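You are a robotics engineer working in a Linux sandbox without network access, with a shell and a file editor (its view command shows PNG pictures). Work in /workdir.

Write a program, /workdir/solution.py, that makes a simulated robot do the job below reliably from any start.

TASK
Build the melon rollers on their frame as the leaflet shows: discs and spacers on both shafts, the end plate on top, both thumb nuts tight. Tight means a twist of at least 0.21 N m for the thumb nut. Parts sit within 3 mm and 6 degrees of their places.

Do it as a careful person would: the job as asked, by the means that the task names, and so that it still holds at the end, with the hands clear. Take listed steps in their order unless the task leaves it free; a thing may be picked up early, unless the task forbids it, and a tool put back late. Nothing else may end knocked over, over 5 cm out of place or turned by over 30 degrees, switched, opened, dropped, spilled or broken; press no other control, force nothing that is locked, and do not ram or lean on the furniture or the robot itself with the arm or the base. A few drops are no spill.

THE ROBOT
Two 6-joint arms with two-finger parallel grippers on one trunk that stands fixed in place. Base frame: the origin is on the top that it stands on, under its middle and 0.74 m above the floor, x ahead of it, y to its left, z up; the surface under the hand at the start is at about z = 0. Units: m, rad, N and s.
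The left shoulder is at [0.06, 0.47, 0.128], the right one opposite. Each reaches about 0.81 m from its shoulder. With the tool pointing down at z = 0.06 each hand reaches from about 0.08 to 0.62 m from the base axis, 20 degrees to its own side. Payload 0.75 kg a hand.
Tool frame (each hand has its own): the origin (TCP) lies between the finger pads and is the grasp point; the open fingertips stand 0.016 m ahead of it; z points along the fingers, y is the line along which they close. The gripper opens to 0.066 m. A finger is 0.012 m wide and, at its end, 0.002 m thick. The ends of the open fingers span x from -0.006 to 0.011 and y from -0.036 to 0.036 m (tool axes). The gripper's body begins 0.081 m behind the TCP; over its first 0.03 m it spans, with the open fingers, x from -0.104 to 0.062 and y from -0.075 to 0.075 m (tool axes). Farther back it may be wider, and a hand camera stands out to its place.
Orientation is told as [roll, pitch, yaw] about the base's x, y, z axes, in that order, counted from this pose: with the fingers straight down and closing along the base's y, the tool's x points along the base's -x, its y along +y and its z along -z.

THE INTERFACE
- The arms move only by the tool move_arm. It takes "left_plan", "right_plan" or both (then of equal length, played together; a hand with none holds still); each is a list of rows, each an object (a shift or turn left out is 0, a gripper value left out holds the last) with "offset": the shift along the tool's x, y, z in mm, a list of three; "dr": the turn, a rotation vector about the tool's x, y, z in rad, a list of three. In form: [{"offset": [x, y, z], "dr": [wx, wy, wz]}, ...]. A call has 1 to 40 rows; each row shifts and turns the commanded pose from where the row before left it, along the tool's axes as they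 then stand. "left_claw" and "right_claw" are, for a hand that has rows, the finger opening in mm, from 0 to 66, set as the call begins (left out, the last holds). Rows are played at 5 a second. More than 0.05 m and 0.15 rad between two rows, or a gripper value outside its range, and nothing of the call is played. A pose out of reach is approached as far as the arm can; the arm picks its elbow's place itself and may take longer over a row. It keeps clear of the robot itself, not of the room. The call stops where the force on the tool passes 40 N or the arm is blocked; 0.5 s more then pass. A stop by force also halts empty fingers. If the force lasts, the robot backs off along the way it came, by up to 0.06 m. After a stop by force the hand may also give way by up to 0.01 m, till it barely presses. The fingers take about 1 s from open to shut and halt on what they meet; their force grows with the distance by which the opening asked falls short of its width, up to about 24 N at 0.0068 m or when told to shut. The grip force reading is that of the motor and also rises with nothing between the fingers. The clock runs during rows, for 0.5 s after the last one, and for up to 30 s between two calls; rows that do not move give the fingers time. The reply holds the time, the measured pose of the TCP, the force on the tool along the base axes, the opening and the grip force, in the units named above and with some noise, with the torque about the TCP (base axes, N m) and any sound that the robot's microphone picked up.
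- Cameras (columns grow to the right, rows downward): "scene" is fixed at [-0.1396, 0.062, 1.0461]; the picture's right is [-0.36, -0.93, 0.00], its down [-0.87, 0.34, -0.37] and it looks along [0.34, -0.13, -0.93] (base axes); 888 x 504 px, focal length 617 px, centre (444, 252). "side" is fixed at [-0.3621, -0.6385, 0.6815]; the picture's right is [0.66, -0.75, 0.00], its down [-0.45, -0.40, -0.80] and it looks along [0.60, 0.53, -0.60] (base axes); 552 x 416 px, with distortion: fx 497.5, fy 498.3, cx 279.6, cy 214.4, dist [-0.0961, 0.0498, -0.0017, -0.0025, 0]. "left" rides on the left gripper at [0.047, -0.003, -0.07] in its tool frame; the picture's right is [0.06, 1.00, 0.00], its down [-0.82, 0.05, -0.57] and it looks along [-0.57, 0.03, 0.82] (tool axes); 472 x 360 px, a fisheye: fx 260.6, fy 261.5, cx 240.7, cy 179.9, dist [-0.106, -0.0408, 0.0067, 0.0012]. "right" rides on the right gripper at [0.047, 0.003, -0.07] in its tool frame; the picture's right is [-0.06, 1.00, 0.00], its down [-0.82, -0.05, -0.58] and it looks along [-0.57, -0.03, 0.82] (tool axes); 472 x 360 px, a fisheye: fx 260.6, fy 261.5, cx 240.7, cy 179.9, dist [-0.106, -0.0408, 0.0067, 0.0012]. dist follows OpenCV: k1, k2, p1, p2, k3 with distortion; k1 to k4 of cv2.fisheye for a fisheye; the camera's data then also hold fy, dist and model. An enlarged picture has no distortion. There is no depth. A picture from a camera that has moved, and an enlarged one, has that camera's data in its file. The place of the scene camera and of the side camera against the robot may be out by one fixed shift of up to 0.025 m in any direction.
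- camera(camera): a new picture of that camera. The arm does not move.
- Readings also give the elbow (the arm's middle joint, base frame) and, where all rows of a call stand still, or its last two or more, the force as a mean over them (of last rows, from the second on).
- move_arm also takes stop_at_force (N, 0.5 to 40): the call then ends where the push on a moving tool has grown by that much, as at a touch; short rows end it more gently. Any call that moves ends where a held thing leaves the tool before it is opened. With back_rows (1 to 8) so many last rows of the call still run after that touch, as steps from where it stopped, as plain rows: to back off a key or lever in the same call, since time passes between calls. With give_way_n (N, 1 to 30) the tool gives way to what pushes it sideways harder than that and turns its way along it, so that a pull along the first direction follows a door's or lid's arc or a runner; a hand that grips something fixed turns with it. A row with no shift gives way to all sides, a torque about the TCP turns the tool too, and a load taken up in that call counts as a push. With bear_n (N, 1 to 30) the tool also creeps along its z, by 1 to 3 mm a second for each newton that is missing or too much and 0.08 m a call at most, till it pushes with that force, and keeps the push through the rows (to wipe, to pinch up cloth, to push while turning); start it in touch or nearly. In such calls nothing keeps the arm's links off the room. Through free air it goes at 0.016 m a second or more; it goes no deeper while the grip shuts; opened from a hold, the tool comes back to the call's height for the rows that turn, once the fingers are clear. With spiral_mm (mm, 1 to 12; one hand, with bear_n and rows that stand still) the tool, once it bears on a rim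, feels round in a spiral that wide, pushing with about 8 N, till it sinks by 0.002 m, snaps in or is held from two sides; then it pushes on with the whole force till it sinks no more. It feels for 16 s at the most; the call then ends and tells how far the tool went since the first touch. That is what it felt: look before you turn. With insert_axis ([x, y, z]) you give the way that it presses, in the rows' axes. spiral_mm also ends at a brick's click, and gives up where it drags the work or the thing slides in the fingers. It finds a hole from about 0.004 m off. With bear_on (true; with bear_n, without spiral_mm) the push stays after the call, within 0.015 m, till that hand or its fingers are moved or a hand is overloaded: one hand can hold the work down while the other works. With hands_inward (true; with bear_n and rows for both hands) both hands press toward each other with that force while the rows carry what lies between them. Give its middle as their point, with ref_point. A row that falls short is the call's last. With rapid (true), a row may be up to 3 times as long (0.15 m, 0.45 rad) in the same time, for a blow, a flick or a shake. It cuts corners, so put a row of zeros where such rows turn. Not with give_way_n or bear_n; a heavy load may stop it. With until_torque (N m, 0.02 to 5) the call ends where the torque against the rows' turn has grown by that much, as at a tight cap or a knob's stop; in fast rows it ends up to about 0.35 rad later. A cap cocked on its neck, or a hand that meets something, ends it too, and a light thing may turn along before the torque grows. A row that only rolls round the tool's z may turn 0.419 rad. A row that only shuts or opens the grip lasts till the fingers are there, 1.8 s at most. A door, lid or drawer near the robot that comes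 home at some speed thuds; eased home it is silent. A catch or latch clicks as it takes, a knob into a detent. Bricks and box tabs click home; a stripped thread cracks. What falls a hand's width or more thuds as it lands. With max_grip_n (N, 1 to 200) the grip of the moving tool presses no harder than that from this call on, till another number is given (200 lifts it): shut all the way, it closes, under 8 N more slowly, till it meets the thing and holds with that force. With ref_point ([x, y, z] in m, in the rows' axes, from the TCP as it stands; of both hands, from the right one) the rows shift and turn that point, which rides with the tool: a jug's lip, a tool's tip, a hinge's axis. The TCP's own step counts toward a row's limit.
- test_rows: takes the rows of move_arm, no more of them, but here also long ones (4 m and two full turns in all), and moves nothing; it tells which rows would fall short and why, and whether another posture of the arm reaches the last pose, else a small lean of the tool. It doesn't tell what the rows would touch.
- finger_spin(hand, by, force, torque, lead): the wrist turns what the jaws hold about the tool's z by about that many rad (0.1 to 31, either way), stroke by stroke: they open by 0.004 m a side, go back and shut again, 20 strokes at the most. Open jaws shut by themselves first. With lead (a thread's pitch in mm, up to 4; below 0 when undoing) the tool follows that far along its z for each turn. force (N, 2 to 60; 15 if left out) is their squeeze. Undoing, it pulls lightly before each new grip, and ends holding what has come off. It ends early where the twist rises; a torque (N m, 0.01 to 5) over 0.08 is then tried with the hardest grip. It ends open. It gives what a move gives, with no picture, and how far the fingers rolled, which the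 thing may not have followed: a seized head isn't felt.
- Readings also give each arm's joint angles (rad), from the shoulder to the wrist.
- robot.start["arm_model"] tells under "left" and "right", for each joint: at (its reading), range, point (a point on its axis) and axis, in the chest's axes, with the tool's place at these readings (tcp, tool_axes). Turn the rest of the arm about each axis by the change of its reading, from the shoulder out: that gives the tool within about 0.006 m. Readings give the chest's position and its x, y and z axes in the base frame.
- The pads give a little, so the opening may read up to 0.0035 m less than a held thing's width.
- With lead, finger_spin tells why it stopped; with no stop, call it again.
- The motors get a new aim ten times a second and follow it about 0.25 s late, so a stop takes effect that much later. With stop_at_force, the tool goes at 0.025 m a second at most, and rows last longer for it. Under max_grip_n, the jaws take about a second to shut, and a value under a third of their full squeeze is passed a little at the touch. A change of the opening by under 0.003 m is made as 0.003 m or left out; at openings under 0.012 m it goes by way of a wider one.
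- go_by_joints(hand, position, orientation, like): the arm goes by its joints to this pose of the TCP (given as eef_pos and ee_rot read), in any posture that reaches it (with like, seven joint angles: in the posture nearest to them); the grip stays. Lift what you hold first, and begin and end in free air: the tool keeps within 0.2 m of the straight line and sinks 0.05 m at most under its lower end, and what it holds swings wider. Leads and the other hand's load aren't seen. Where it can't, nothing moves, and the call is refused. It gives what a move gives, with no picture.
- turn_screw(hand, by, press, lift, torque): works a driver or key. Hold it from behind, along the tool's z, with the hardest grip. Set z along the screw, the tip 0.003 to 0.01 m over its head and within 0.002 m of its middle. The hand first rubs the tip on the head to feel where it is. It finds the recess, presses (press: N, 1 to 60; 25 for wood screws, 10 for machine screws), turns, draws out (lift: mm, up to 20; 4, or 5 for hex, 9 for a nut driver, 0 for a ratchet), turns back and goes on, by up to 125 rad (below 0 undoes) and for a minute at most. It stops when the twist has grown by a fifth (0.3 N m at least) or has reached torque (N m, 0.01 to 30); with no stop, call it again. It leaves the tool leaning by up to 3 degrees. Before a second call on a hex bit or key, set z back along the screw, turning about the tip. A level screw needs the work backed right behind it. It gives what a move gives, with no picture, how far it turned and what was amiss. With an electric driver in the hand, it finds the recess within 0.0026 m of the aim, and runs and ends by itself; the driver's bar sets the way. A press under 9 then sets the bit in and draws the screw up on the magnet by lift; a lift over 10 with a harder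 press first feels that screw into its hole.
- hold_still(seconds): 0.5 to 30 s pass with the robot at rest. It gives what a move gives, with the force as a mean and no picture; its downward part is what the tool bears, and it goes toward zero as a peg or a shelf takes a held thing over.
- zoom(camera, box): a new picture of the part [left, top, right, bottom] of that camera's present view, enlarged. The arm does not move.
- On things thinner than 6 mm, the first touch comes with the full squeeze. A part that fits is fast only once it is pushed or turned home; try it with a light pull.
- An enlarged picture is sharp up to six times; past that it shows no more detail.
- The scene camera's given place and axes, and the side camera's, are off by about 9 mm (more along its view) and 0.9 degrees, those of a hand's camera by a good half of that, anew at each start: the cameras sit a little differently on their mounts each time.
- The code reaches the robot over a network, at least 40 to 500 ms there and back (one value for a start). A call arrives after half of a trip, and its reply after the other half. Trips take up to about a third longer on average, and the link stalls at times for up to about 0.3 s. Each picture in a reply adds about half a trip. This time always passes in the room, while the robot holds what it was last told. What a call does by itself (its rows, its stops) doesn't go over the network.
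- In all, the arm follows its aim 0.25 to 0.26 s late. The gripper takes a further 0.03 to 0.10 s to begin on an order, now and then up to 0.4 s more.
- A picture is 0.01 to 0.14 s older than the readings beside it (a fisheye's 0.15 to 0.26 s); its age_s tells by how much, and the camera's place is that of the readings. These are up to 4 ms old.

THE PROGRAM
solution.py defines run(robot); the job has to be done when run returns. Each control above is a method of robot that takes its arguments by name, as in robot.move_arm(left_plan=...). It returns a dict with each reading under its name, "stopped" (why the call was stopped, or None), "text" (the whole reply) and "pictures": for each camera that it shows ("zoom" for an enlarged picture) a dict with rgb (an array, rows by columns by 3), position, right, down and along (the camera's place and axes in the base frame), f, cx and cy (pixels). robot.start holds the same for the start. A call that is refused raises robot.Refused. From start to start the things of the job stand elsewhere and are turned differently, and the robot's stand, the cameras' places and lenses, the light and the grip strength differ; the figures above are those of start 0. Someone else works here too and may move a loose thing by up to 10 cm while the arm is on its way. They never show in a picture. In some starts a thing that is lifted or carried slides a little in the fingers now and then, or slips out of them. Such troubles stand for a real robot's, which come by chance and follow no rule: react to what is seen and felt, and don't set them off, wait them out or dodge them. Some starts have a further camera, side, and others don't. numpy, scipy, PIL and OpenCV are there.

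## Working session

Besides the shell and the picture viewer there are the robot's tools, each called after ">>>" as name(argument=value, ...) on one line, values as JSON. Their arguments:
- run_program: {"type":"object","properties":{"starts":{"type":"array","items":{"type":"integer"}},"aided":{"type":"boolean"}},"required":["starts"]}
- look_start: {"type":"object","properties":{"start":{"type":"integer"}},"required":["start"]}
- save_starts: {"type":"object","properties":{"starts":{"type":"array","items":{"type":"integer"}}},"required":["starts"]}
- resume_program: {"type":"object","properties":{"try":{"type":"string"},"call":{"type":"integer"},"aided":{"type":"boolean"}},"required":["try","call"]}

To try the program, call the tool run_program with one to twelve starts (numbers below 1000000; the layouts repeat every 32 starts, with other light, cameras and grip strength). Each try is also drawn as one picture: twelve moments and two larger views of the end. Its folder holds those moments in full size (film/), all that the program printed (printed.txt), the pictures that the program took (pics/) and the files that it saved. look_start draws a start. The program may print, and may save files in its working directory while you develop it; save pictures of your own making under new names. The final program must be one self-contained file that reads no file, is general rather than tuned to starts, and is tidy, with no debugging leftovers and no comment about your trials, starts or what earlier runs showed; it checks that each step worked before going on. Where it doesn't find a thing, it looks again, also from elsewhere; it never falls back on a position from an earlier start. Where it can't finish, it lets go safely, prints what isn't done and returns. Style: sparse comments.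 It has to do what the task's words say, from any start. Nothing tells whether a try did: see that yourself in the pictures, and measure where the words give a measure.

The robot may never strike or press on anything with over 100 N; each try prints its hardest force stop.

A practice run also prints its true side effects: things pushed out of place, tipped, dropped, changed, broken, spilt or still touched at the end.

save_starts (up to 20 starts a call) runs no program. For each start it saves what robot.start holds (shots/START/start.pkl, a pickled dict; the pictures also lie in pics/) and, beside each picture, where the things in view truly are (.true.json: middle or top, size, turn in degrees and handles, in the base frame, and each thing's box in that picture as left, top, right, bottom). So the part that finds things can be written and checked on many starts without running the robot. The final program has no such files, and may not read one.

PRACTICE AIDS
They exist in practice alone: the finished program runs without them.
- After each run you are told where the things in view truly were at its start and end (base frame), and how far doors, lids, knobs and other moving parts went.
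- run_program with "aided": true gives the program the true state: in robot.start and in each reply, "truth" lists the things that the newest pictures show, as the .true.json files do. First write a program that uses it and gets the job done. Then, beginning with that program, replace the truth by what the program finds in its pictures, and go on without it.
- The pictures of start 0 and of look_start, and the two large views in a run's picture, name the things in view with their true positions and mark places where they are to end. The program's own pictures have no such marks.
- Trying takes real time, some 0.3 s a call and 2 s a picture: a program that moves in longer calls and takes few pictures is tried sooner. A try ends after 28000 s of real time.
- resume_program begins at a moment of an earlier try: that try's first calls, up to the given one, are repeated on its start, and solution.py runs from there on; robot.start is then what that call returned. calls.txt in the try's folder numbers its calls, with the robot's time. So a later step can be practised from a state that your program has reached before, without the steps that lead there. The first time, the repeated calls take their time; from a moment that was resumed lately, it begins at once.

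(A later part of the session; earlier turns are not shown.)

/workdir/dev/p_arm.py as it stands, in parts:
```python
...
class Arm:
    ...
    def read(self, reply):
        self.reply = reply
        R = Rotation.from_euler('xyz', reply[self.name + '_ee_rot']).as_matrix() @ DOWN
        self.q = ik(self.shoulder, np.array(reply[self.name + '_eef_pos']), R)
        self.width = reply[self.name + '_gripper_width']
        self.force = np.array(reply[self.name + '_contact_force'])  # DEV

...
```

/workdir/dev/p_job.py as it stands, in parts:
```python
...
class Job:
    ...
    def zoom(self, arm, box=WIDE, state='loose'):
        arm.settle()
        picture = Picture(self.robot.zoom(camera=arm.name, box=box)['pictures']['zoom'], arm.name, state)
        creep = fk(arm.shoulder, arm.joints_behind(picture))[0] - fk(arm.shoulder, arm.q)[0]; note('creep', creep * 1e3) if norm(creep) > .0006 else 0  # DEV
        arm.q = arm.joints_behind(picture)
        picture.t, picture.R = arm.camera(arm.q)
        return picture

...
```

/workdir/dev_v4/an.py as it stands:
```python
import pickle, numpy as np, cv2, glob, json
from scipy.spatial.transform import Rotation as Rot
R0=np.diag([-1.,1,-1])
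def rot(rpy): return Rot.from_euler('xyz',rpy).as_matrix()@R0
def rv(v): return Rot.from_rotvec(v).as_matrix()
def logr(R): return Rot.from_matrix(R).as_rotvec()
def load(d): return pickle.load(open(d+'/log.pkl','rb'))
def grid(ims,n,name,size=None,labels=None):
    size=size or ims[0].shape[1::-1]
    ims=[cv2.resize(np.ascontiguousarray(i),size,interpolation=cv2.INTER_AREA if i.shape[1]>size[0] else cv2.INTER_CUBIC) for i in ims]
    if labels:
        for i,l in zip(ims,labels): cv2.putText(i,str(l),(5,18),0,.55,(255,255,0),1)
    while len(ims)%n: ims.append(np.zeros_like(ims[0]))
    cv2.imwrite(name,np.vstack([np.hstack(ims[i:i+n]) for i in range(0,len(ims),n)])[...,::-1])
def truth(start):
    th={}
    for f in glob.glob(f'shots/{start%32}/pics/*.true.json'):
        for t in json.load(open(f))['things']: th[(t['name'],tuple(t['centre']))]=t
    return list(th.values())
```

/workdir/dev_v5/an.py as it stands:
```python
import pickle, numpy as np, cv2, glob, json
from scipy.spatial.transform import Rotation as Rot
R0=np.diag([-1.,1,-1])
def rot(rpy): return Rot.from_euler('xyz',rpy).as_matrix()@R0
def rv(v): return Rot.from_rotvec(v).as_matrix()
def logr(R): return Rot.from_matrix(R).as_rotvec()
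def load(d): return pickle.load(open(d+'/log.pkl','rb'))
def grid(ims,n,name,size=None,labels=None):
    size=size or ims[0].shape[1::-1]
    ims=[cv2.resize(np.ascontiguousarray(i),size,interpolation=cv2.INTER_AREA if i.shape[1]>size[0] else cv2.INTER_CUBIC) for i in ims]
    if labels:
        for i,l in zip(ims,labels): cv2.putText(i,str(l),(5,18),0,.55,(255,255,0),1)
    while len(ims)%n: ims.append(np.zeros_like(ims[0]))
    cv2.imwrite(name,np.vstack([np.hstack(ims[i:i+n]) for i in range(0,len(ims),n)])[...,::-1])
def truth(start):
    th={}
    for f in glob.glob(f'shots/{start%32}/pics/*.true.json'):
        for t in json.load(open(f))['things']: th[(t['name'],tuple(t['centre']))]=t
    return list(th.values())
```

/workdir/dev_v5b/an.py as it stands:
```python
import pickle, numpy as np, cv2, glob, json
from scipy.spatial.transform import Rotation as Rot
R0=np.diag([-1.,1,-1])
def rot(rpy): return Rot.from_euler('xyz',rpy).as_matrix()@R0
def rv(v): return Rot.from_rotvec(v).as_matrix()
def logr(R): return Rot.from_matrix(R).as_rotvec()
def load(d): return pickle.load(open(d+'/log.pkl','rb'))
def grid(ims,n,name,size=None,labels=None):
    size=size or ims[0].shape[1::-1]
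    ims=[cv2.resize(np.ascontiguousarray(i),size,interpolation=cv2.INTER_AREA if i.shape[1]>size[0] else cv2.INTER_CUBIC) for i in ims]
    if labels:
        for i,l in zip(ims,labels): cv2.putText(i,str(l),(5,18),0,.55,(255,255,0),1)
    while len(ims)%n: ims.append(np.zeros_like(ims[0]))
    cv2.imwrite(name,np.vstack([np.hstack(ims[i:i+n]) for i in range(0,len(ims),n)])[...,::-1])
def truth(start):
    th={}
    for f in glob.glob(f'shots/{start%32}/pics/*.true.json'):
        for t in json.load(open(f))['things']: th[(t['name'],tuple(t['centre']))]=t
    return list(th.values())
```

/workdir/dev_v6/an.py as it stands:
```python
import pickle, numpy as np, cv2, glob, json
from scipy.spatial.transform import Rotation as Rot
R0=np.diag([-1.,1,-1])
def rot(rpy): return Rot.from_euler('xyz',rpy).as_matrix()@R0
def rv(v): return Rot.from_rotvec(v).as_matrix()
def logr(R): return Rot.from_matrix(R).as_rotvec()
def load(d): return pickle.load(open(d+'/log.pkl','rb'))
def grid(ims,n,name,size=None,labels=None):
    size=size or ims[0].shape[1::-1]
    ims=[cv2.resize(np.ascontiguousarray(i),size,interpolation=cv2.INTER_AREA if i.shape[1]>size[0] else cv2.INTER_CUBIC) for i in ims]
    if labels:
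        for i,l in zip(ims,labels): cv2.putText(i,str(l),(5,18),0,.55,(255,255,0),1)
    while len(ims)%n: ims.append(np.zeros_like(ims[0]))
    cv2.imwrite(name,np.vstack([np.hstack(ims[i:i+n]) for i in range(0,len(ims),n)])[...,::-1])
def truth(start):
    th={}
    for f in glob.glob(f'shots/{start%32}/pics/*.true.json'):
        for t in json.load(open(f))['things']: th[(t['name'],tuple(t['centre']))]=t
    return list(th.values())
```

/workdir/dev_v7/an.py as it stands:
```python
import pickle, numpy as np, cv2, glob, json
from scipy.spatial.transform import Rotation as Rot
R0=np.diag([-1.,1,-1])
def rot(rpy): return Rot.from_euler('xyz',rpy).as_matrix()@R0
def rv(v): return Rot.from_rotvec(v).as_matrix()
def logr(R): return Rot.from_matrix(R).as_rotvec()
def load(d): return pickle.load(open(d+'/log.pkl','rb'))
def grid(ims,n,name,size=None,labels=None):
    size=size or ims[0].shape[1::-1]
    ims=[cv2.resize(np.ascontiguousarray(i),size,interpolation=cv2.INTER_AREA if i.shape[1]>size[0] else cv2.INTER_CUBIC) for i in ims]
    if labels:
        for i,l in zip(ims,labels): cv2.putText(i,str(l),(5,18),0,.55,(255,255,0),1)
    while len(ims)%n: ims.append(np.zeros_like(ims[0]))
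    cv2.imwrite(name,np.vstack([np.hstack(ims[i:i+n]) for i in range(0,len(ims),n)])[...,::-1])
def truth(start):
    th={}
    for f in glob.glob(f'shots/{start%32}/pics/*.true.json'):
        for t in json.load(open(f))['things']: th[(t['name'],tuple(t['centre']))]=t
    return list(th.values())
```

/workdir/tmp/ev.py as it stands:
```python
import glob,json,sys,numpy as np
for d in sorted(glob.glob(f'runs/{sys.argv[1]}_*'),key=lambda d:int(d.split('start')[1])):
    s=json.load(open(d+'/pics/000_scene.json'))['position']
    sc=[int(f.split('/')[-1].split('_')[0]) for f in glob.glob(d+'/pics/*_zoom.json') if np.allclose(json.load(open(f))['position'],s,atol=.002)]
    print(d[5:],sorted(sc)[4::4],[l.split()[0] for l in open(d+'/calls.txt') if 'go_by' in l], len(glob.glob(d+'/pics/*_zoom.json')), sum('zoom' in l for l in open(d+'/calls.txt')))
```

>>> run_program(starts=[60000,61026,62019,63012,64006,65032,66025,67018,68014,69039,70032,71025])

```text
start 60000: the program ran to its end; ended at 1502 s after 960 calls; force stops 0; side effects: none; picture: runs/059_start60000/film.png
truly, at the start (base frame, m): large disc middle [0.068, -0.318, 0.009], turned 75.0 degrees; large disc middle [0.183, 0.231, 0.009], turned -59.0 degrees; medium disc middle [0.154, -0.344, 0.009], turned -88.0 degrees; medium disc middle [0.251, 0.117, 0.009], turned -142.0 degrees; small disc middle [0.353, 0.149, 0.009], turned -31.0 degrees; small disc middle [0.354, -0.49, 0.009], turned 153.0 degrees; spacer sleeve middle [0.432, 0.166, 0.01], turned 151.0 degrees; spacer sleeve middle [0.156, 0.363, 0.01], turned -83.0 degrees; small disc middle [0.238, -0.167, 0.009], turned 10.0 degrees; small disc middle [0.234, -0.236, 0.009], turned 53.0 degrees; medium disc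 middle [0.043, 0.294, 0.009], turned -42.0 degrees; medium disc middle [0.412, -0.087, 0.009], turned 121.0 degrees; large disc middle [0.4, 0.276, 0.009], turned -25.0 degrees; large disc middle [0.396, -0.235, 0.009], turned -74.0 degrees; end plate middle [0.32, -0.042, 0.006], turned -84.0 degrees; thumb nut middle [0.422, 0.036, 0.009], turned 8.0 degrees
truly, at the end (base frame, m): large disc middle [0.226, -0.006, 0.125], turned 47.0 degrees; large disc middle [0.224, -0.094, 0.125], turned -94.0 degrees; medium disc middle [0.225, -0.094, 0.108], turned -70.0 degrees; medium disc middle [0.225, -0.006, 0.037], turned 173.0 degrees; small disc middle [0.225, -0.006, 0.054], turned -97.0 degrees; small disc middle [0.224, -0.094, 0.091], turned -131.0 degrees; spacer sleeve middle [0.225, -0.093, 0.073], turned 94.0 degrees; spacer sleeve middle [0.225, -0.006, 0.073], turned -157.0 degrees; small disc middle [0.226, -0.006, 0.091], turned 28.0 degrees; small disc middle [0.225, -0.094, 0.054], turned 69.0 degrees; medium disc middle [0.225, -0.006, 0.108], turned -16.0 degrees; medium disc middle [0.225, -0.094, 0.037], turned 143.0 degrees; large disc middle [0.225, -0.006, 0.021], turned -106.0 degrees; large disc middle [0.225, -0.094, 0.021], turned -37.0 degrees; end plate middle [0.225, -0.05, 0.142], turned -91.0 degrees; thumb nut middle [0.225, -0.006, 0.156], turned 179.0 degrees

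start 61026: the program ran to its end; ended at 1992 s after 1008 calls; force stops 0; side effects: none; picture: runs/059_start61026/film.png
truly, at the start (base frame, m): large disc middle [0.408, -0.09, 0.009], turned -130.0 degrees; large disc middle [0.377, 0.398, 0.009], turned -109.0 degrees; medium disc middle [0.232, -0.099, 0.009], turned -90.0 degrees; medium disc middle [0.464, 0.333, 0.009], turned 27.0 degrees; small disc middle [0.327, 0.018, 0.009], turned -96.0 degrees; small disc middle [0.23, -0.235, 0.009], turned -53.0 degrees; spacer sleeve middle [0.032, 0.239, 0.01], turned -41.0 degrees; spacer sleeve middle [0.214, 0.49, 0.01], turned -97.0 degrees; small disc middle [0.146, -0.066, 0.009], turned -9.0 degrees; small disc middle [0.132, 0.134, 0.009], turned -37.0 degrees; medium disc middle [0.259, 0.279, 0.009], turned 148.0 degrees; medium disc middle [0.308, -0.188, 0.009], turned 38.0 degrees; large disc middle [0.232, 0.426, 0.009], turned 94.0 degrees; large disc middle [0.119, 0.024, 0.009], turned 127.0 degrees; end plate middle [0.359, 0.146, 0.006], turned -108.0 degrees; thumb nut middle [0.449, 0.183, 0.009], turned 103.0 degrees
truly, at the end (base frame, m): large disc middle [0.224, 0.144, 0.125], turned -76.0 degrees; large disc middle [0.224, 0.055, 0.021], turned -171.0 degrees; medium disc middle [0.224, 0.055, 0.108], turned -58.0 degrees; medium disc middle [0.224, 0.144, 0.037], turned -18.0 degrees; small disc middle [0.225, 0.143, 0.054], turned -99.0 degrees; small disc middle [0.225, 0.144, 0.091], turned -6.0 degrees; spacer sleeve middle [0.224, 0.056, 0.073], turned -13.0 degrees; spacer sleeve middle [0.225, 0.143, 0.073], turned -113.0 degrees; small disc middle [0.225, 0.056, 0.091], turned 4.0 degrees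; small disc middle [0.224, 0.056, 0.054], turned -30.0 degrees; medium disc middle [0.224, 0.056, 0.037], turned 125.0 degrees; medium disc middle [0.224, 0.144, 0.108], turned 88.0 degrees; large disc middle [0.224, 0.056, 0.125], turned 51.0 degrees; large disc middle [0.225, 0.144, 0.021], turned 145.0 degrees; end plate middle [0.224, 0.099, 0.142], turned -90.0 degrees; thumb nut middle [0.224, 0.056, 0.156], turned 125.0 degrees

start 62019: the program ran to its end; ended at 1510 s after 970 calls; force stops 0; side effects: none; picture: runs/059_start62019/film.png
truly, at the start (base frame, m): large disc middle [0.356, -0.377, 0.009], turned -159.0 degrees; large disc middle [0.314, 0.27, 0.009], turned 130.0 degrees; medium disc middle [0.171, -0.257, 0.009], turned 126.0 degrees; medium disc middle [0.202, 0.411, 0.009], turned -96.0 degrees; small disc middle [0.287, -0.026, 0.009], turned -89.0 degrees; small disc middle [0.322, -0.231, 0.009], turned 151.0 degrees; spacer sleeve middle [0.121, 0.088, 0.01], turned 77.0 degrees; spacer sleeve middle [0.414, 0.195, 0.01], turned -121.0 degrees; small disc middle [0.146, -0.369, 0.009], turned -146.0 degrees; small disc middle [0.208, -0.502, 0.009], turned 170.0 degrees; medium disc middle [0.358, 0.369, 0.009], turned 50.0 degrees; medium disc middle [0.369, -0.167, 0.009], turned 176.0 degrees; large disc middle [0.17, 0.254, 0.009], turned 34.0 degrees; large disc middle [0.133, -0.14, 0.009], turned -34.0 degrees; end plate middle [0.42, -0.017, 0.006], turned 78.0 degrees; thumb nut middle [0.468, 0.201, 0.009], turned -85.0 degrees
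truly, at the end (base frame, m): large disc middle [0.225, -0.094, 0.021], turned -105.0 degrees; large disc middle [0.225, -0.005, 0.021], turned 133.0 degrees; medium disc middle [0.224, -0.094, 0.108], turned 139.0 degrees; medium disc middle [0.225, -0.005, 0.108], turned -127.0 degrees; small disc middle [0.225, -0.005, 0.054], turned -27.0 degrees; small disc middle [0.224, -0.093, 0.054], turned 176.0 degrees; spacer sleeve middle [0.224, -0.093, 0.073], turned 63.0 degrees; spacer sleeve middle [0.225, -0.006, 0.073], turned -112.0 degrees; small disc middle [0.224, -0.094, 0.091], turned -119.0 degrees; small disc middle [0.225, -0.005, 0.091], turned -127.0 degrees; medium disc middle [0.225, -0.006, 0.037], turned -46.0 degrees; medium disc middle [0.225, -0.093, 0.037], turned -154.0 degrees; large disc middle [0.225, -0.005, 0.125], turned -10.0 degrees; large disc middle [0.225, -0.094, 0.125], turned -51.0 degrees; end plate middle [0.225, -0.049, 0.142], turned 89.0 degrees; thumb nut middle [0.225, -0.005, 0.156], turned -60.0 degrees

start 63012: the program ran to its end; ended at 1450 s after 894 calls; force stops 0; side effects: none; picture: runs/059_start63012/film.png
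truly, at the start (base frame, m): large disc middle [0.216, -0.213, 0.009], turned -123.0 degrees; large disc middle [0.148, 0.347, 0.009], turned -12.0 degrees; medium disc middle [0.372, -0.275, 0.009], turned 168.0 degrees; medium disc middle [0.062, 0.329, 0.009], turned 30.0 degrees; small disc middle [0.272, -0.087, 0.009], turned -128.0 degrees; small disc middle [0.298, -0.314, 0.009], turned 170.0 degrees; spacer sleeve middle [0.375, 0.339, 0.01], turned 86.0 degrees; spacer sleeve middle [0.256, 0.417, 0.01], turned -136.0 degrees; small disc middle [-0.028, -0.107, 0.009], turned 14.0 degrees; small disc middle [0.234, -0.458, 0.009], turned -25.0 degrees; medium disc middle [0.341, 0.194, 0.009], turned -117.0 degrees; medium disc middle [0.312, -0.163, 0.009], turned 165.0 degrees; large disc middle [0.164, 0.182, 0.009], turned -57.0 degrees; large disc middle [0.221, -0.301, 0.009], turned 48.0 degrees; end plate middle [0.31, 0.068, 0.006], turned -169.0 degrees; thumb nut middle [0.011, 0.221, 0.009], turned 86.0 degrees
truly, at the end (base frame, m): large disc middle [0.175, -0.044, 0.021], turned -104.0 degrees; large disc middle [0.175, 0.044, 0.125], turned 70.0 degrees; medium disc middle [0.175, -0.045, 0.108], turned -146.0 degrees; medium disc middle [0.175, 0.043, 0.108], turned -86.0 degrees; small disc middle [0.176, 0.044, 0.054], turned 162.0 degrees; small disc middle [0.174, -0.044, 0.054], turned -146.0 degrees; spacer sleeve middle [0.175, 0.044, 0.073], turned 41.0 degrees; spacer sleeve middle [0.174, -0.044, 0.073], turned 64.0 degrees; small disc middle [0.176, 0.044, 0.091], turned -19.0 degrees; small disc middle [0.175, -0.044, 0.091], turned 39.0 degrees; medium disc middle [0.175, 0.044, 0.037], turned -147.0 degrees; medium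 disc middle [0.174, -0.044, 0.037], turned -170.0 degrees; large disc middle [0.176, 0.044, 0.021], turned -56.0 degrees; large disc middle [0.175, -0.045, 0.125], turned 86.0 degrees; end plate middle [0.175, 0.0, 0.142], turned 89.0 degrees; thumb nut middle [0.175, 0.044, 0.156], turned -178.0 degrees

start 64006: the program ran to its end; ended at 1553 s after 980 calls; force stops 0; side effects: none; picture: runs/059_start64006/film.png
truly, at the start (base frame, m): large disc middle [0.219, -0.245, 0.009], turned 9.0 degrees; large disc middle [0.021, 0.194, 0.009], turned 24.0 degrees; medium disc middle [0.298, -0.334, 0.009], turned -110.0 degrees; medium disc middle [0.216, 0.339, 0.009], turned -51.0 degrees; small disc middle [0.315, 0.174, 0.009], turned -147.0 degrees; small disc middle [0.406, -0.257, 0.009], turned 11.0 degrees; spacer sleeve middle [0.288, 0.095, 0.01], turned -6.0 degrees; spacer sleeve middle [0.101, 0.042, 0.01], turned -127.0 degrees; small disc middle [0.291, -0.205, 0.009], turned -137.0 degrees; small disc middle [0.188, -0.373, 0.009], turned -67.0 degrees; medium disc middle [0.374, -0.056, 0.009], turned -178.0 degrees; medium disc middle [0.113, -0.346, 0.009], turned 85.0 degrees; large disc middle [0.379, 0.038, 0.009], turned 71.0 degrees; large disc middle [0.393, -0.446, 0.009], turned -92.0 degrees; end plate middle [0.286, -0.042, 0.006], turned -91.0 degrees; thumb nut middle [0.211, 0.143, 0.009], turned -28.0 degrees
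truly, at the end (base frame, m): large disc middle [0.174, -0.094, 0.125], turned 24.0 degrees; large disc middle [0.176, -0.006, 0.021], turned 43.0 degrees; medium disc middle [0.174, -0.093, 0.037], turned -66.0 degrees; medium disc middle [0.176, -0.006, 0.037], turned -97.0 degrees; small disc middle [0.175, -0.005, 0.054], turned 174.0 degrees; small disc middle [0.174, -0.094, 0.091], turned 52.0 degrees; spacer sleeve middle [0.176, -0.006, 0.073], turned -31.0 degrees; spacer sleeve middle [0.174, -0.094, 0.073], turned 142.0 degrees; small disc middle [0.175, -0.094, 0.054], turned -115.0 degrees; small disc middle [0.175, -0.006, 0.091], turned -15.0 degrees; medium disc middle [0.174, -0.094, 0.108], turned -153.0 degrees; medium disc middle [0.176, -0.005, 0.108], turned 102.0 degrees; large disc middle [0.175, -0.005, 0.125], turned 42.0 degrees; large disc middle [0.175, -0.094, 0.021], turned -42.0 degrees; end plate middle [0.175, -0.049, 0.142], turned -91.0 degrees; thumb nut middle [0.175, -0.094, 0.156], turned 180.0 degrees

start 65032: the program ran to its end; ended at 1586 s after 840 calls; force stops 0; side effects: none; picture: runs/059_start65032/film.png
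truly, at the start (base frame, m): large disc middle [0.33, -0.09, 0.009], turned 30.0 degrees; large disc middle [0.23, 0.284, 0.009], turned -177.0 degrees; medium disc middle [0.23, -0.473, 0.009], turned -44.0 degrees; medium disc middle [0.102, 0.181, 0.009], turned 62.0 degrees; small disc middle [0.199, 0.177, 0.009], turned 16.0 degrees; small disc middle [0.151, -0.176, 0.009], turned 149.0 degrees; spacer sleeve middle [0.351, 0.228, 0.01], turned -150.0 degrees; spacer sleeve middle [0.108, 0.305, 0.01], turned -6.0 degrees; small disc middle [0.341, -0.224, 0.009], turned -34.0 degrees; small disc middle [0.346, 0.031, 0.009], turned -48.0 degrees; medium disc middle [-0.105, 0.042, 0.009], turned 155.0 degrees; medium disc middle [0.225, -0.344, 0.009], turned 167.0 degrees; large disc middle [0.153, 0.106, 0.009], turned -80.0 degrees; large disc middle [0.056, -0.314, 0.009], turned -19.0 degrees; end plate middle [0.222, -0.022, 0.006], turned 76.0 degrees; thumb nut middle [0.322, 0.125, 0.009], turned 77.0 degrees
truly, at the end (base frame, m): large disc middle [0.125, -0.093, 0.021], turned 58.0 degrees; large disc middle [0.126, -0.005, 0.125], turned 149.0 degrees; medium disc middle [0.125, -0.094, 0.108], turned 38.0 degrees; medium disc middle [0.126, -0.006, 0.037], turned 55.0 degrees; small disc middle [0.126, -0.006, 0.054], turned -2.0 degrees; small disc middle [0.125, -0.094, 0.091], turned 154.0 degrees; spacer sleeve middle [0.126, -0.006, 0.073], turned 170.0 degrees; spacer sleeve middle [0.125, -0.094, 0.073], turned 160.0 degrees; small disc middle [0.125, -0.094, 0.054], turned 4.0 degrees; small disc middle [0.126, -0.005, 0.091], turned -82.0 degrees; medium disc middle [0.126, -0.005, 0.108], turned -94.0 degrees; medium disc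 middle [0.125, -0.094, 0.037], turned -146.0 degrees; large disc middle [0.126, -0.006, 0.021], turned -91.0 degrees; large disc middle [0.124, -0.094, 0.125], turned -52.0 degrees; end plate middle [0.125, -0.049, 0.142], turned 89.0 degrees; thumb nut middle [0.125, -0.006, 0.156], turned 102.0 degrees

start 66025: the program ran to its end; ended at 1432 s after 898 calls; force stops 0; side effects: none; picture: runs/059_start66025/film.png
truly, at the start (base frame, m): large disc middle [0.115, -0.082, 0.009], turned -39.0 degrees; large disc middle [0.396, 0.202, 0.009], turned -86.0 degrees; medium disc middle [0.193, -0.162, 0.009], turned -163.0 degrees; medium disc middle [0.106, 0.021, 0.009], turned -4.0 degrees; small disc middle [0.228, 0.122, 0.009], turned -110.0 degrees; small disc middle [0.43, -0.117, 0.009], turned 132.0 degrees; spacer sleeve middle [0.368, 0.452, 0.01], turned -18.0 degrees; spacer sleeve middle [0.171, 0.397, 0.01], turned 15.0 degrees; small disc middle [0.285, -0.162, 0.009], turned -70.0 degrees; small disc middle [0.366, -0.286, 0.009], turned -48.0 degrees; medium disc middle [0.185, 0.258, 0.009], turned 27.0 degrees; medium disc middle [0.03, -0.126, 0.009], turned -10.0 degrees; large disc middle [0.414, 0.312, 0.009], turned 125.0 degrees; large disc middle [0.275, -0.43, 0.009], turned 136.0 degrees; end plate middle [0.396, 0.007, 0.006], turned 120.0 degrees; thumb nut middle [0.305, 0.307, 0.009], turned 135.0 degrees
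truly, at the end (base frame, m): large disc middle [0.225, -0.044, 0.021], turned -52.0 degrees; large disc middle [0.226, 0.044, 0.125], turned -116.0 degrees; medium disc middle [0.225, -0.044, 0.108], turned -159.0 degrees; medium disc middle [0.225, 0.045, 0.108], turned 60.0 degrees; small disc middle [0.226, 0.044, 0.054], turned -116.0 degrees; small disc middle [0.225, 0.045, 0.091], turned -136.0 degrees; spacer sleeve middle [0.226, 0.044, 0.073], turned -85.0 degrees; spacer sleeve middle [0.225, -0.044, 0.073], turned 115.0 degrees; small disc middle [0.225, -0.044, 0.091], turned -56.0 degrees; small disc middle [0.224, -0.043, 0.054], turned -4.0 degrees; medium disc middle [0.226, 0.044, 0.037], turned 12.0 degrees; medium disc middle [0.225, -0.044, 0.037], turned -35.0 degrees; large disc middle [0.225, 0.044, 0.021], turned 79.0 degrees; large disc middle [0.225, -0.044, 0.125], turned -164.0 degrees; end plate middle [0.226, 0.001, 0.142], turned 89.0 degrees; thumb nut middle [0.225, 0.044, 0.156], turned 159.0 degrees

start 67018: the program ran to its end; ended at 1722 s after 957 calls; force stops 0; side effects: none; picture: runs/059_start67018/film.png
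truly, at the start (base frame, m): large disc middle [0.33, -0.184, 0.009], turned -172.0 degrees; large disc middle [0.397, 0.128, 0.009], turned -36.0 degrees; medium disc middle [0.418, -0.091, 0.009], turned -153.0 degrees; medium disc middle [0.222, 0.451, 0.009], turned -80.0 degrees; small disc middle [0.299, 0.111, 0.009], turned -53.0 degrees; small disc middle [0.42, -0.187, 0.009], turned -21.0 degrees; spacer sleeve middle [0.172, 0.271, 0.01], turned -90.0 degrees; spacer sleeve middle [0.272, 0.286, 0.01], turned -171.0 degrees; small disc middle [0.085, 0.012, 0.009], turned 55.0 degrees; small disc middle [0.0, -0.196, 0.009], turned -10.0 degrees; medium disc middle [0.071, 0.147, 0.009], turned -27.0 degrees; medium disc middle [0.489, -0.135, 0.009], turned -173.0 degrees; large disc middle [0.208, 0.358, 0.009], turned -62.0 degrees; large disc middle [0.212, -0.114, 0.009], turned -23.0 degrees; end plate middle [0.367, 0.028, 0.006], turned -169.0 degrees; thumb nut middle [0.43, 0.446, 0.009], turned -20.0 degrees
truly, at the end (base frame, m): large disc middle [0.225, 0.144, 0.125], turned -119.0 degrees; large disc middle [0.225, 0.143, 0.021], turned -47.0 degrees; medium disc middle [0.226, 0.144, 0.037], turned -104.0 degrees; medium disc middle [0.225, 0.055, 0.108], turned -139.0 degrees; small disc middle [0.225, 0.056, 0.054], turned -65.0 degrees; small disc middle [0.224, 0.055, 0.091], turned 42.0 degrees; spacer sleeve middle [0.225, 0.143, 0.073], turned -90.0 degrees; spacer sleeve middle [0.224, 0.056, 0.073], turned 157.0 degrees; small disc middle [0.225, 0.144, 0.054], turned 46.0 degrees; small disc middle [0.225, 0.143, 0.091], turned -47.0 degrees; medium disc middle [0.225, 0.055, 0.037], turned -9.0 degrees; medium disc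 middle [0.225, 0.144, 0.108], turned -114.0 degrees; large disc middle [0.224, 0.056, 0.021], turned -93.0 degrees; large disc middle [0.225, 0.055, 0.125], turned 0.0 degrees; end plate middle [0.226, 0.1, 0.142], turned 89.0 degrees; thumb nut middle [0.225, 0.056, 0.156], turned 4.0 degrees

start 68014: the program ran to its end; ended at 2168 s after 1225 calls; force stops 0; side effects: none; picture: runs/059_start68014/film.png
truly, at the start (base frame, m): large disc middle [0.378, -0.156, 0.009], turned -32.0 degrees; large disc middle [0.071, 0.344, 0.009], turned 176.0 degrees; medium disc middle [0.365, -0.073, 0.009], turned -66.0 degrees; medium disc middle [0.163, 0.04, 0.009], turned -176.0 degrees; small disc middle [0.515, 0.013, 0.009], turned 58.0 degrees; small disc middle [0.231, -0.274, 0.009], turned -179.0 degrees; spacer sleeve middle [0.275, 0.184, 0.01], turned -19.0 degrees; spacer sleeve middle [0.226, 0.492, 0.01], turned -106.0 degrees; small disc middle [0.392, -0.337, 0.009], turned 36.0 degrees; small disc middle [0.136, -0.27, 0.009], turned -21.0 degrees; medium disc middle [0.299, 0.357, 0.009], turned 123.0 degrees; medium disc middle [0.496, -0.274, 0.009], turned -72.0 degrees; large disc middle [0.466, 0.224, 0.009], turned 33.0 degrees; large disc middle [0.295, -0.372, 0.009], turned -20.0 degrees; end plate middle [0.4, 0.063, 0.006], turned -91.0 degrees; thumb nut middle [0.261, 0.25, 0.009], turned -96.0 degrees
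truly, at the end (base frame, m): large disc middle [0.275, 0.006, 0.021], turned 65.0 degrees; large disc middle [0.275, 0.095, 0.125], turned -165.0 degrees; medium disc middle [0.274, 0.006, 0.108], turned 20.0 degrees; medium disc middle [0.275, 0.095, 0.037], turned -162.0 degrees; small disc middle [0.274, 0.007, 0.054], turned -85.0 degrees; spacer sleeve middle [0.274, 0.007, 0.073], turned -36.0 degrees; spacer sleeve middle [0.276, 0.094, 0.073], turned 174.0 degrees; small disc middle [0.276, 0.094, 0.054], turned 114.0 degrees; small disc middle [0.276, 0.095, 0.091], turned 69.0 degrees; medium disc middle [0.276, 0.094, 0.108], turned 89.0 degrees; medium disc middle [0.275, 0.006, 0.037], turned 41.0 degrees; large disc middle [0.275, 0.094, 0.021], turned 5.0 degrees; large disc middle [0.275, 0.007, 0.125], turned 96.0 degrees; end plate middle [0.276, 0.05, 0.142], turned -91.0 degrees; thumb nut middle [0.275, 0.006, 0.156], turned -48.0 degrees; thumb nut middle [0.275, 0.094, 0.156], turned -158.0 degrees

start 69039: the program ran to its end; ended at 1481 s after 850 calls; force stops 0; side effects: none; picture: runs/059_start69039/film.png
truly, at the start (base frame, m): large disc middle [0.153, -0.307, 0.009], turned 125.0 degrees; large disc middle [0.536, 0.243, 0.009], turned -179.0 degrees; medium disc middle [0.318, -0.199, 0.009], turned -162.0 degrees; medium disc middle [0.245, 0.326, 0.009], turned -106.0 degrees; small disc middle [0.179, 0.234, 0.009], turned 174.0 degrees; small disc middle [0.37, -0.118, 0.009], turned -169.0 degrees; spacer sleeve middle [0.426, -0.063, 0.01], turned -74.0 degrees; spacer sleeve middle [0.256, 0.232, 0.01], turned -99.0 degrees; small disc middle [0.187, 0.017, 0.009], turned 163.0 degrees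; small disc middle [0.12, 0.089, 0.009], turned 17.0 degrees; medium disc middle [0.565, 0.323, 0.009], turned 144.0 degrees; medium disc middle [0.025, -0.112, 0.009], turned 1.0 degrees; large disc middle [0.376, 0.416, 0.009], turned 153.0 degrees; large disc middle [0.406, -0.296, 0.009], turned -46.0 degrees; end plate middle [0.443, 0.102, 0.006], turned -177.0 degrees; thumb nut middle [0.366, -0.053, 0.009], turned 144.0 degrees
truly, at the end (base frame, m): large disc middle [0.275, -0.044, 0.021], turned 130.0 degrees; large disc middle [0.276, 0.044, 0.125], turned 143.0 degrees; medium disc middle [0.275, -0.044, 0.037], turned -149.0 degrees; medium disc middle [0.276, 0.044, 0.037], turned -138.0 degrees; small disc middle [0.275, 0.044, 0.054], turned 173.0 degrees; small disc middle [0.276, -0.044, 0.054], turned -164.0 degrees; spacer sleeve middle [0.275, -0.044, 0.073], turned -48.0 degrees; spacer sleeve middle [0.275, 0.044, 0.073], turned -110.0 degrees; small disc middle [0.275, -0.044, 0.091], turned 156.0 degrees; small disc middle [0.275, 0.044, 0.091], turned 37.0 degrees; medium disc middle [0.275, 0.044, 0.108], turned 99.0 degrees; medium disc middle [0.275, -0.044, 0.108], turned -25.0 degrees; large disc middle [0.276, 0.044, 0.021], turned 105.0 degrees; large disc middle [0.275, -0.044, 0.125], turned -14.0 degrees; end plate middle [0.275, 0.0, 0.142], turned -91.0 degrees; thumb nut middle [0.276, 0.044, 0.156], turned -4.0 degrees

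start 70032: the program ran to its end; ended at 1722 s after 948 calls; force stops 0; side effects: none; picture: runs/059_start70032/film.png
truly, at the start (base frame, m): large disc middle [0.074, -0.319, 0.009], turned -163.0 degrees; large disc middle [0.238, 0.296, 0.009], turned 115.0 degrees; medium disc middle [0.359, -0.129, 0.009], turned 24.0 degrees; medium disc middle [0.415, 0.152, 0.009], turned -138.0 degrees; small disc middle [0.323, 0.358, 0.009], turned 88.0 degrees; small disc middle [0.427, -0.177, 0.009], turned -87.0 degrees; spacer sleeve middle [0.504, 0.029, 0.01], turned 131.0 degrees; spacer sleeve middle [0.373, 0.221, 0.01], turned 60.0 degrees; small disc middle [0.487, -0.232, 0.009], turned 162.0 degrees; small disc middle [0.261, -0.297, 0.009], turned -29.0 degrees; medium disc middle [0.127, 0.092, 0.009], turned 88.0 degrees; medium disc middle [0.375, -0.364, 0.009], turned -97.0 degrees; large disc middle [0.115, 0.015, 0.009], turned 144.0 degrees; large disc middle [0.265, -0.166, 0.009], turned -106.0 degrees; end plate middle [0.418, 0.017, 0.006], turned -93.0 degrees; thumb nut middle [0.159, 0.348, 0.009], turned -154.0 degrees
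truly, at the end (base frame, m): large disc middle [0.275, 0.044, 0.125], turned -144.0 degrees; large disc middle [0.276, 0.044, 0.021], turned 65.0 degrees; medium disc middle [0.274, -0.044, 0.108], turned 35.0 degrees; medium disc middle [0.276, 0.044, 0.108], turned -168.0 degrees; small disc middle [0.275, 0.044, 0.054], turned 33.0 degrees; small disc middle [0.275, -0.044, 0.091], turned -66.0 degrees; spacer sleeve middle [0.275, -0.044, 0.073], turned 73.0 degrees; spacer sleeve middle [0.276, 0.044, 0.073], turned 33.0 degrees; small disc middle [0.275, 0.044, 0.091], turned -97.0 degrees; small disc middle [0.275, -0.043, 0.054], turned -18.0 degrees; medium disc middle [0.276, 0.044, 0.037], turned 93.0 degrees; medium disc middle [0.275, -0.044, 0.037], turned -53.0 degrees; large disc middle [0.274, -0.043, 0.125], turned 118.0 degrees; large disc middle [0.275, -0.044, 0.021], turned -106.0 degrees; end plate middle [0.275, -0.001, 0.142], turned 89.0 degrees; thumb nut middle [0.275, 0.044, 0.156], turned -113.0 degrees

start 71025: the program ran to its end; ended at 1581 s after 979 calls; force stops 0; side effects: none; picture: runs/059_start71025/film.png
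truly, at the start (base frame, m): large disc middle [0.165, -0.176, 0.009], turned -107.0 degrees; large disc middle [0.124, 0.152, 0.009], turned 149.0 degrees; medium disc middle [0.445, -0.398, 0.009], turned -69.0 degrees; medium disc middle [0.277, 0.035, 0.009], turned 173.0 degrees; small disc middle [0.146, -0.017, 0.009], turned -57.0 degrees; small disc middle [0.207, -0.52, 0.009], turned -23.0 degrees; spacer sleeve middle [0.459, -0.04, 0.01], turned 3.0 degrees; spacer sleeve middle [0.4, 0.108, 0.01], turned 142.0 degrees; small disc middle [0.406, -0.01, 0.009], turned -161.0 degrees; small disc middle [0.232, -0.293, 0.009], turned 95.0 degrees; medium disc middle [0.228, 0.236, 0.009], turned 51.0 degrees; medium disc middle [0.299, -0.245, 0.009], turned -49.0 degrees; large disc middle [0.494, 0.129, 0.009], turned -79.0 degrees; large disc middle [0.064, -0.311, 0.009], turned -60.0 degrees; end plate middle [0.44, -0.169, 0.006], turned 125.0 degrees; thumb nut middle [0.413, 0.262, 0.009], turned 116.0 degrees
truly, at the end (base frame, m): large disc middle [0.275, -0.144, 0.021], turned -117.0 degrees; large disc middle [0.276, -0.056, 0.021], turned 136.0 degrees; medium disc middle [0.275, -0.144, 0.037], turned -24.0 degrees; medium disc middle [0.274, -0.145, 0.108], turned 141.0 degrees; small disc middle [0.275, -0.144, 0.054], turned -76.0 degrees; small disc middle [0.276, -0.056, 0.091], turned 37.0 degrees; spacer sleeve middle [0.275, -0.144, 0.073], turned 5.0 degrees; spacer sleeve middle [0.276, -0.056, 0.073], turned 88.0 degrees; small disc middle [0.275, -0.144, 0.091], turned -154.0 degrees; small disc middle [0.275, -0.056, 0.054], turned 105.0 degrees; medium disc middle [0.276, -0.056, 0.108], turned 5.0 degrees; medium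 disc middle [0.275, -0.056, 0.037], turned -28.0 degrees; large disc middle [0.275, -0.056, 0.125], turned -137.0 degrees; large disc middle [0.275, -0.144, 0.125], turned -108.0 degrees; end plate middle [0.275, -0.1, 0.142], turned 89.0 degrees; thumb nut middle [0.275, -0.056, 0.156], turned 105.0 degrees
```

```bash
cd /workdir; cat runs/059_*/printed.txt; python tmp/ev.py 059; cat > tmp/fin.py <<'E'
import sys,glob,cv2,numpy as np
sys.path.insert(0,'/workdir/dev')
from an import grid
ims=[];names=[]
for d in sorted(glob.glob(f'runs/{sys.argv[1]}_*'),key=lambda d:int(d.split('start')[1])):
    fs=sorted(glob.glob(d+'/pics/*zoom.png'),key=lambda f:int(f.split('/')[-1].split('_')[0]))
    ims.append(cv2.imread(fs[-1])[...,::-1].copy()); names.append(d.split('start')[1])
grid(ims,4,'tmp/a.png',(320,320),names)
E
python tmp/fin.py 059
```

```text
059_start60000 [] [] 144 144
059_start61026 [] [] 141 141
059_start62019 [] [] 149 149
059_start63012 [] [] 126 126
059_start64006 [] ['476'] 148 148
059_start65032 [] [] 132 132
059_start66025 [] [] 132 132
059_start67018 [] [] 150 150
059_start68014 [552, 666] ['414', '479', '582', '590'] 211 211
059_start69039 [] [] 131 131
059_start70032 [] [] 138 138
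059_start71025 [] [] 151 151
```

View /workdir/tmp/a.png

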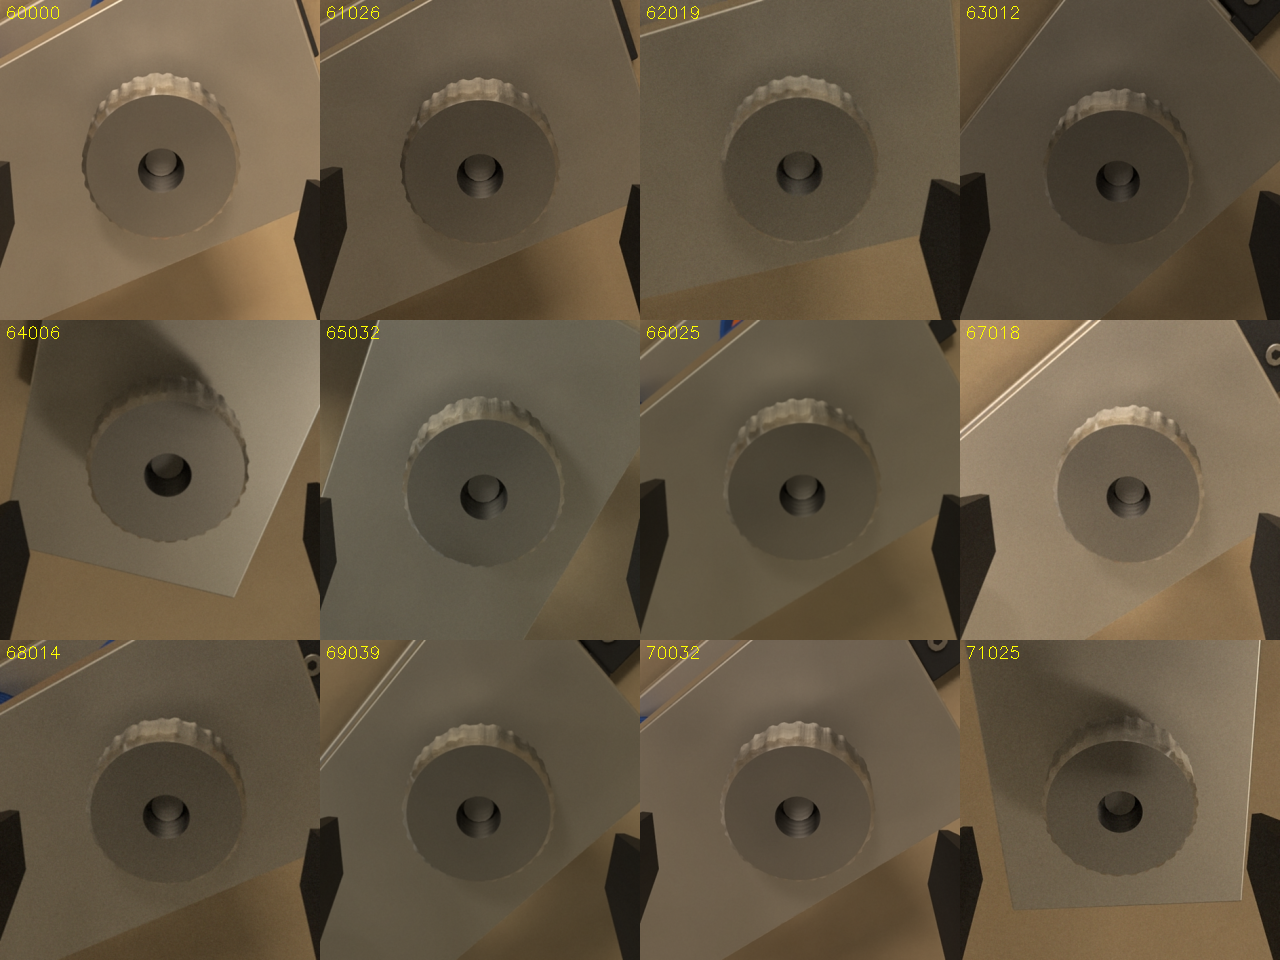

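```bash
cd /workdir; cat > tmp/ev2.py <<'E'
import sys,glob
d=glob.glob(f'runs/{sys.argv[1]}*')[0]
L=[l.split() for l in open(d+'/calls.txt')]
for c in map(int,sys.argv[2:]):
    print(c,' '.join(f"{l[0]}:{l[-1][:4]}({float(l[1])-float(L[i-1][1]):.1f})" for i,l in enumerate(L) if c-14<=int(l[0])<=c+14))
E
python tmp/ev2.py 059_start68014 414 479 552 586 666; python tmp/ev2.py 059_start64006 476
```

```text
414 400:move(1.3) 401:move(2.4) 402:move(3.2) 403:move(1.3) 404:move(2.4) 405:move(2.0) 406:hold(1.2) 407:zoom(0.2) 408:move(4.5) 409:move(3.6) 410:hold(1.2) 411:zoom(0.3) 412:test(0.5) 413:move(1.5) 414:go_b(1.0) 415:move(1.4) 416:move(2.4) 417:move(3.9) 418:move(4.5) 419:hold(1.2) 420:zoom(0.3) 421:test(0.6) 422:move(2.5) 423:hold(1.3) 424:zoom(0.3) 425:move(1.6) 426:move(1.3) 427:move(1.8) 428:move(1.6)
479 465:move(2.6) 466:move(2.8) 467:move(1.4) 468:move(1.8) 469:move(2.1) 470:hold(1.2) 471:zoom(0.3) 472:move(2.1) 473:move(4.3) 474:move(3.8) 475:hold(1.3) 476:zoom(0.2) 477:test(0.6) 478:move(1.5) 479:go_b(1.0) 480:move(1.4) 481:move(2.4) 482:move(3.2) 483:hold(1.3) 484:zoom(0.2) 485:test(0.6) 486:move(3.8) 487:hold(1.3) 488:zoom(0.2) 489:test(0.6) 490:move(4.4) 491:hold(1.3) 492:zoom(0.2) 493:test(0.6)
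552 538:zoom(0.2) 539:move(6.2) 540:move(4.3) 541:hold(1.3) 542:zoom(0.2) 543:move(4.9) 544:hold(1.3) 545:zoom(0.3) 546:move(3.5) 547:hold(1.2) 548:zoom(0.3) 549:move(3.7) 550:hold(1.3) 551:zoom(0.2) 552:move(2.9) 553:hold(1.3) 554:zoom(0.2) 555:move(4.2) 556:hold(1.2) 557:zoom(0.3) 558:move(4.3) 559:hold(1.2) 560:zoom(0.3) 561:move(3.1) 562:hold(1.3) 563:zoom(0.2) 564:move(4.6) 565:hold(1.2) 566:zoom(0.2)
586 572:zoom(0.2) 573:move(3.1) 574:hold(1.2) 575:zoom(0.3) 576:move(6.1) 577:move(9.3) 578:hold(1.3) 579:zoom(0.2) 580:test(0.6) 581:move(1.6) 582:go_b(0.9) 583:move(1.4) 584:move(2.4) 585:move(2.8) 586:hold(1.3) 587:zoom(0.2) 588:test(0.6) 589:move(1.6) 590:go_b(1.0) 591:move(1.4) 592:move(2.3) 593:move(3.3) 594:hold(1.3) 595:zoom(0.2) 596:test(0.6) 597:move(3.6) 598:hold(1.3) 599:zoom(0.2) 600:test(0.6)
666 652:hold(1.3) 653:zoom(0.2) 654:move(5.1) 655:hold(1.4) 656:zoom(0.2) 657:move(3.5) 658:hold(1.3) 659:zoom(0.3) 660:move(3.7) 661:hold(1.2) 662:zoom(0.3) 663:move(2.7) 664:hold(1.3) 665:zoom(0.2) 666:move(4.1) 667:hold(1.3) 668:zoom(0.2) 669:move(4.4) 670:hold(1.2) 671:zoom(0.3) 672:move(3.1) 673:hold(1.2) 674:zoom(0.3) 675:move(4.5) 676:hold(1.3) 677:zoom(0.3) 678:move(3.5) 679:hold(1.2) 680:zoom(0.3)
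476 462:test(0.4) 463:move(6.9) 464:hold(1.1) 465:zoom(0.1) 466:test(0.3) 467:move(8.1) 468:hold(1.1) 469:zoom(0.1) 470:test(0.2) 471:move(2.3) 472:hold(1.1) 473:zoom(0.1) 474:move(1.4) 475:move(0.8) 476:go_b(0.8) 477:move(1.1) 478:move(2.6) 479:move(9.0) 480:move(1.2) 481:hold(1.0) 482:zoom(0.1) 483:test(0.3) 484:move(6.9) 485:hold(1.1) 486:zoom(0.0) 487:test(0.4) 488:move(4.1) 489:hold(1.1) 490:zoom(0.1)
```

```bash
cd /workdir; python tmp/v2.py 059_start68014 411 420 476 484 488 579 587 595 599; cp tmp/a.png tmp/b.png; python - <<'E'
exec(open('/workdir/dev/env.py').read())
d='/workdir/runs/059_start68014'
zs=[int(l.split()[0]) for l in open(d+'/calls.txt') if l.split()[-1]=='zoom']; fs=sorted(glob.glob(d+'/pics/*zoom.json'),key=lambda f:int(f.split('/')[-1].split('_')[0]))
for z,f in zip(zs,fs):
    if 405<z<500 or 575<z<625 or 690<z<760:
        j=json.load(open(f)); print(z,(np.array(j['position'])*1e3).round(),np.array(j['along']))
E
```

```text
407 [260. 106. 261.] [ 0.28 -0.55 -0.79]
411 [ 138. -375.  278.] [ 0.13  0.1  -0.99]
420 [457.  71. 231.] [ 0.65 -0.67 -0.36]
424 [459.  69.  88.] [ 0.66 -0.66 -0.36]
432 [ 99. 111. 225.] [ 0.61 -0.68 -0.41]
440 [145.  98. 259.] [ 0.11 -0.6  -0.79]
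444 [144.  97. 118.] [ 0.13 -0.6  -0.79]
452 [264.   2. 254.] [ 0.52 -0.24 -0.82]
453 [264.   2. 254.] [ 0.52 -0.24 -0.82]
471 [257.   5. 255.] [ 0.52 -0.24 -0.82]
476 [ 136. -389.  274.] [ 0.13  0.24 -0.96]
484 [ 127. -377.  274.] [ 0.25  0.08 -0.96]
488 [ 144. -370.  277.] [ 0.04  0.05 -1.  ]
492 [ 147. -367.  279.] [ 0.05 -0.03 -1.  ]
496 [ 112. -404.  261.] [ 0.4   0.38 -0.83]
499 [ 109.  -43. 1079.] [ 0.08  0.01 -1.  ]
579 [ 140. -374.  276.] [ 0.12  0.08 -0.99]
587 [ 136. -389.  274.] [ 0.14  0.23 -0.96]
595 [ 128. -375.  274.] [ 0.25  0.08 -0.97]
599 [ 146. -370.  278.] [ 0.04  0.05 -1.  ]
603 [ 149. -366.  278.] [ 0.05 -0.03 -1.  ]
607 [ 112. -403.  262.] [ 0.4   0.38 -0.83]
610 [ 109.  -43. 1079.] [ 0.08  0.01 -1.  ]
611 [ 109.  -43. 1079.] [ 0.08  0.01 -1.  ]
612 [ 109.  -43. 1079.] [ 0.08  0.01 -1.  ]
613 [ 109.  -43. 1079.] [ 0.08  0.01 -1.  ]
616 [306. 510. 309.] [ 0.04 -0.62 -0.79]
619 [114. 158. 279.] [-0.44  0.37 -0.82]
622 [394. 108. 281.] [-0.56 -0.23 -0.8 ]
694 [ 138. -373.  136.] [ 0.13  0.08 -0.99]
705 [188. -36. 273.] [-0.08  0.15 -0.99]
714 [138.  -6. 262.] [ 0.48 -0.31 -0.82]
718 [137.  -9. 120.] [ 0.49 -0.29 -0.82]
731 [264.  90. 261.] [ 0.56 -0.15 -0.82]
732 [264.  90. 261.] [ 0.56 -0.15 -0.82]
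745 [253.  93. 264.] [ 0.55 -0.15 -0.82]
749 [ 337. -114.  264.] [ 0.37  0.41 -0.83]
753 [ 336. -110.  121.] [ 0.37  0.41 -0.83]
```

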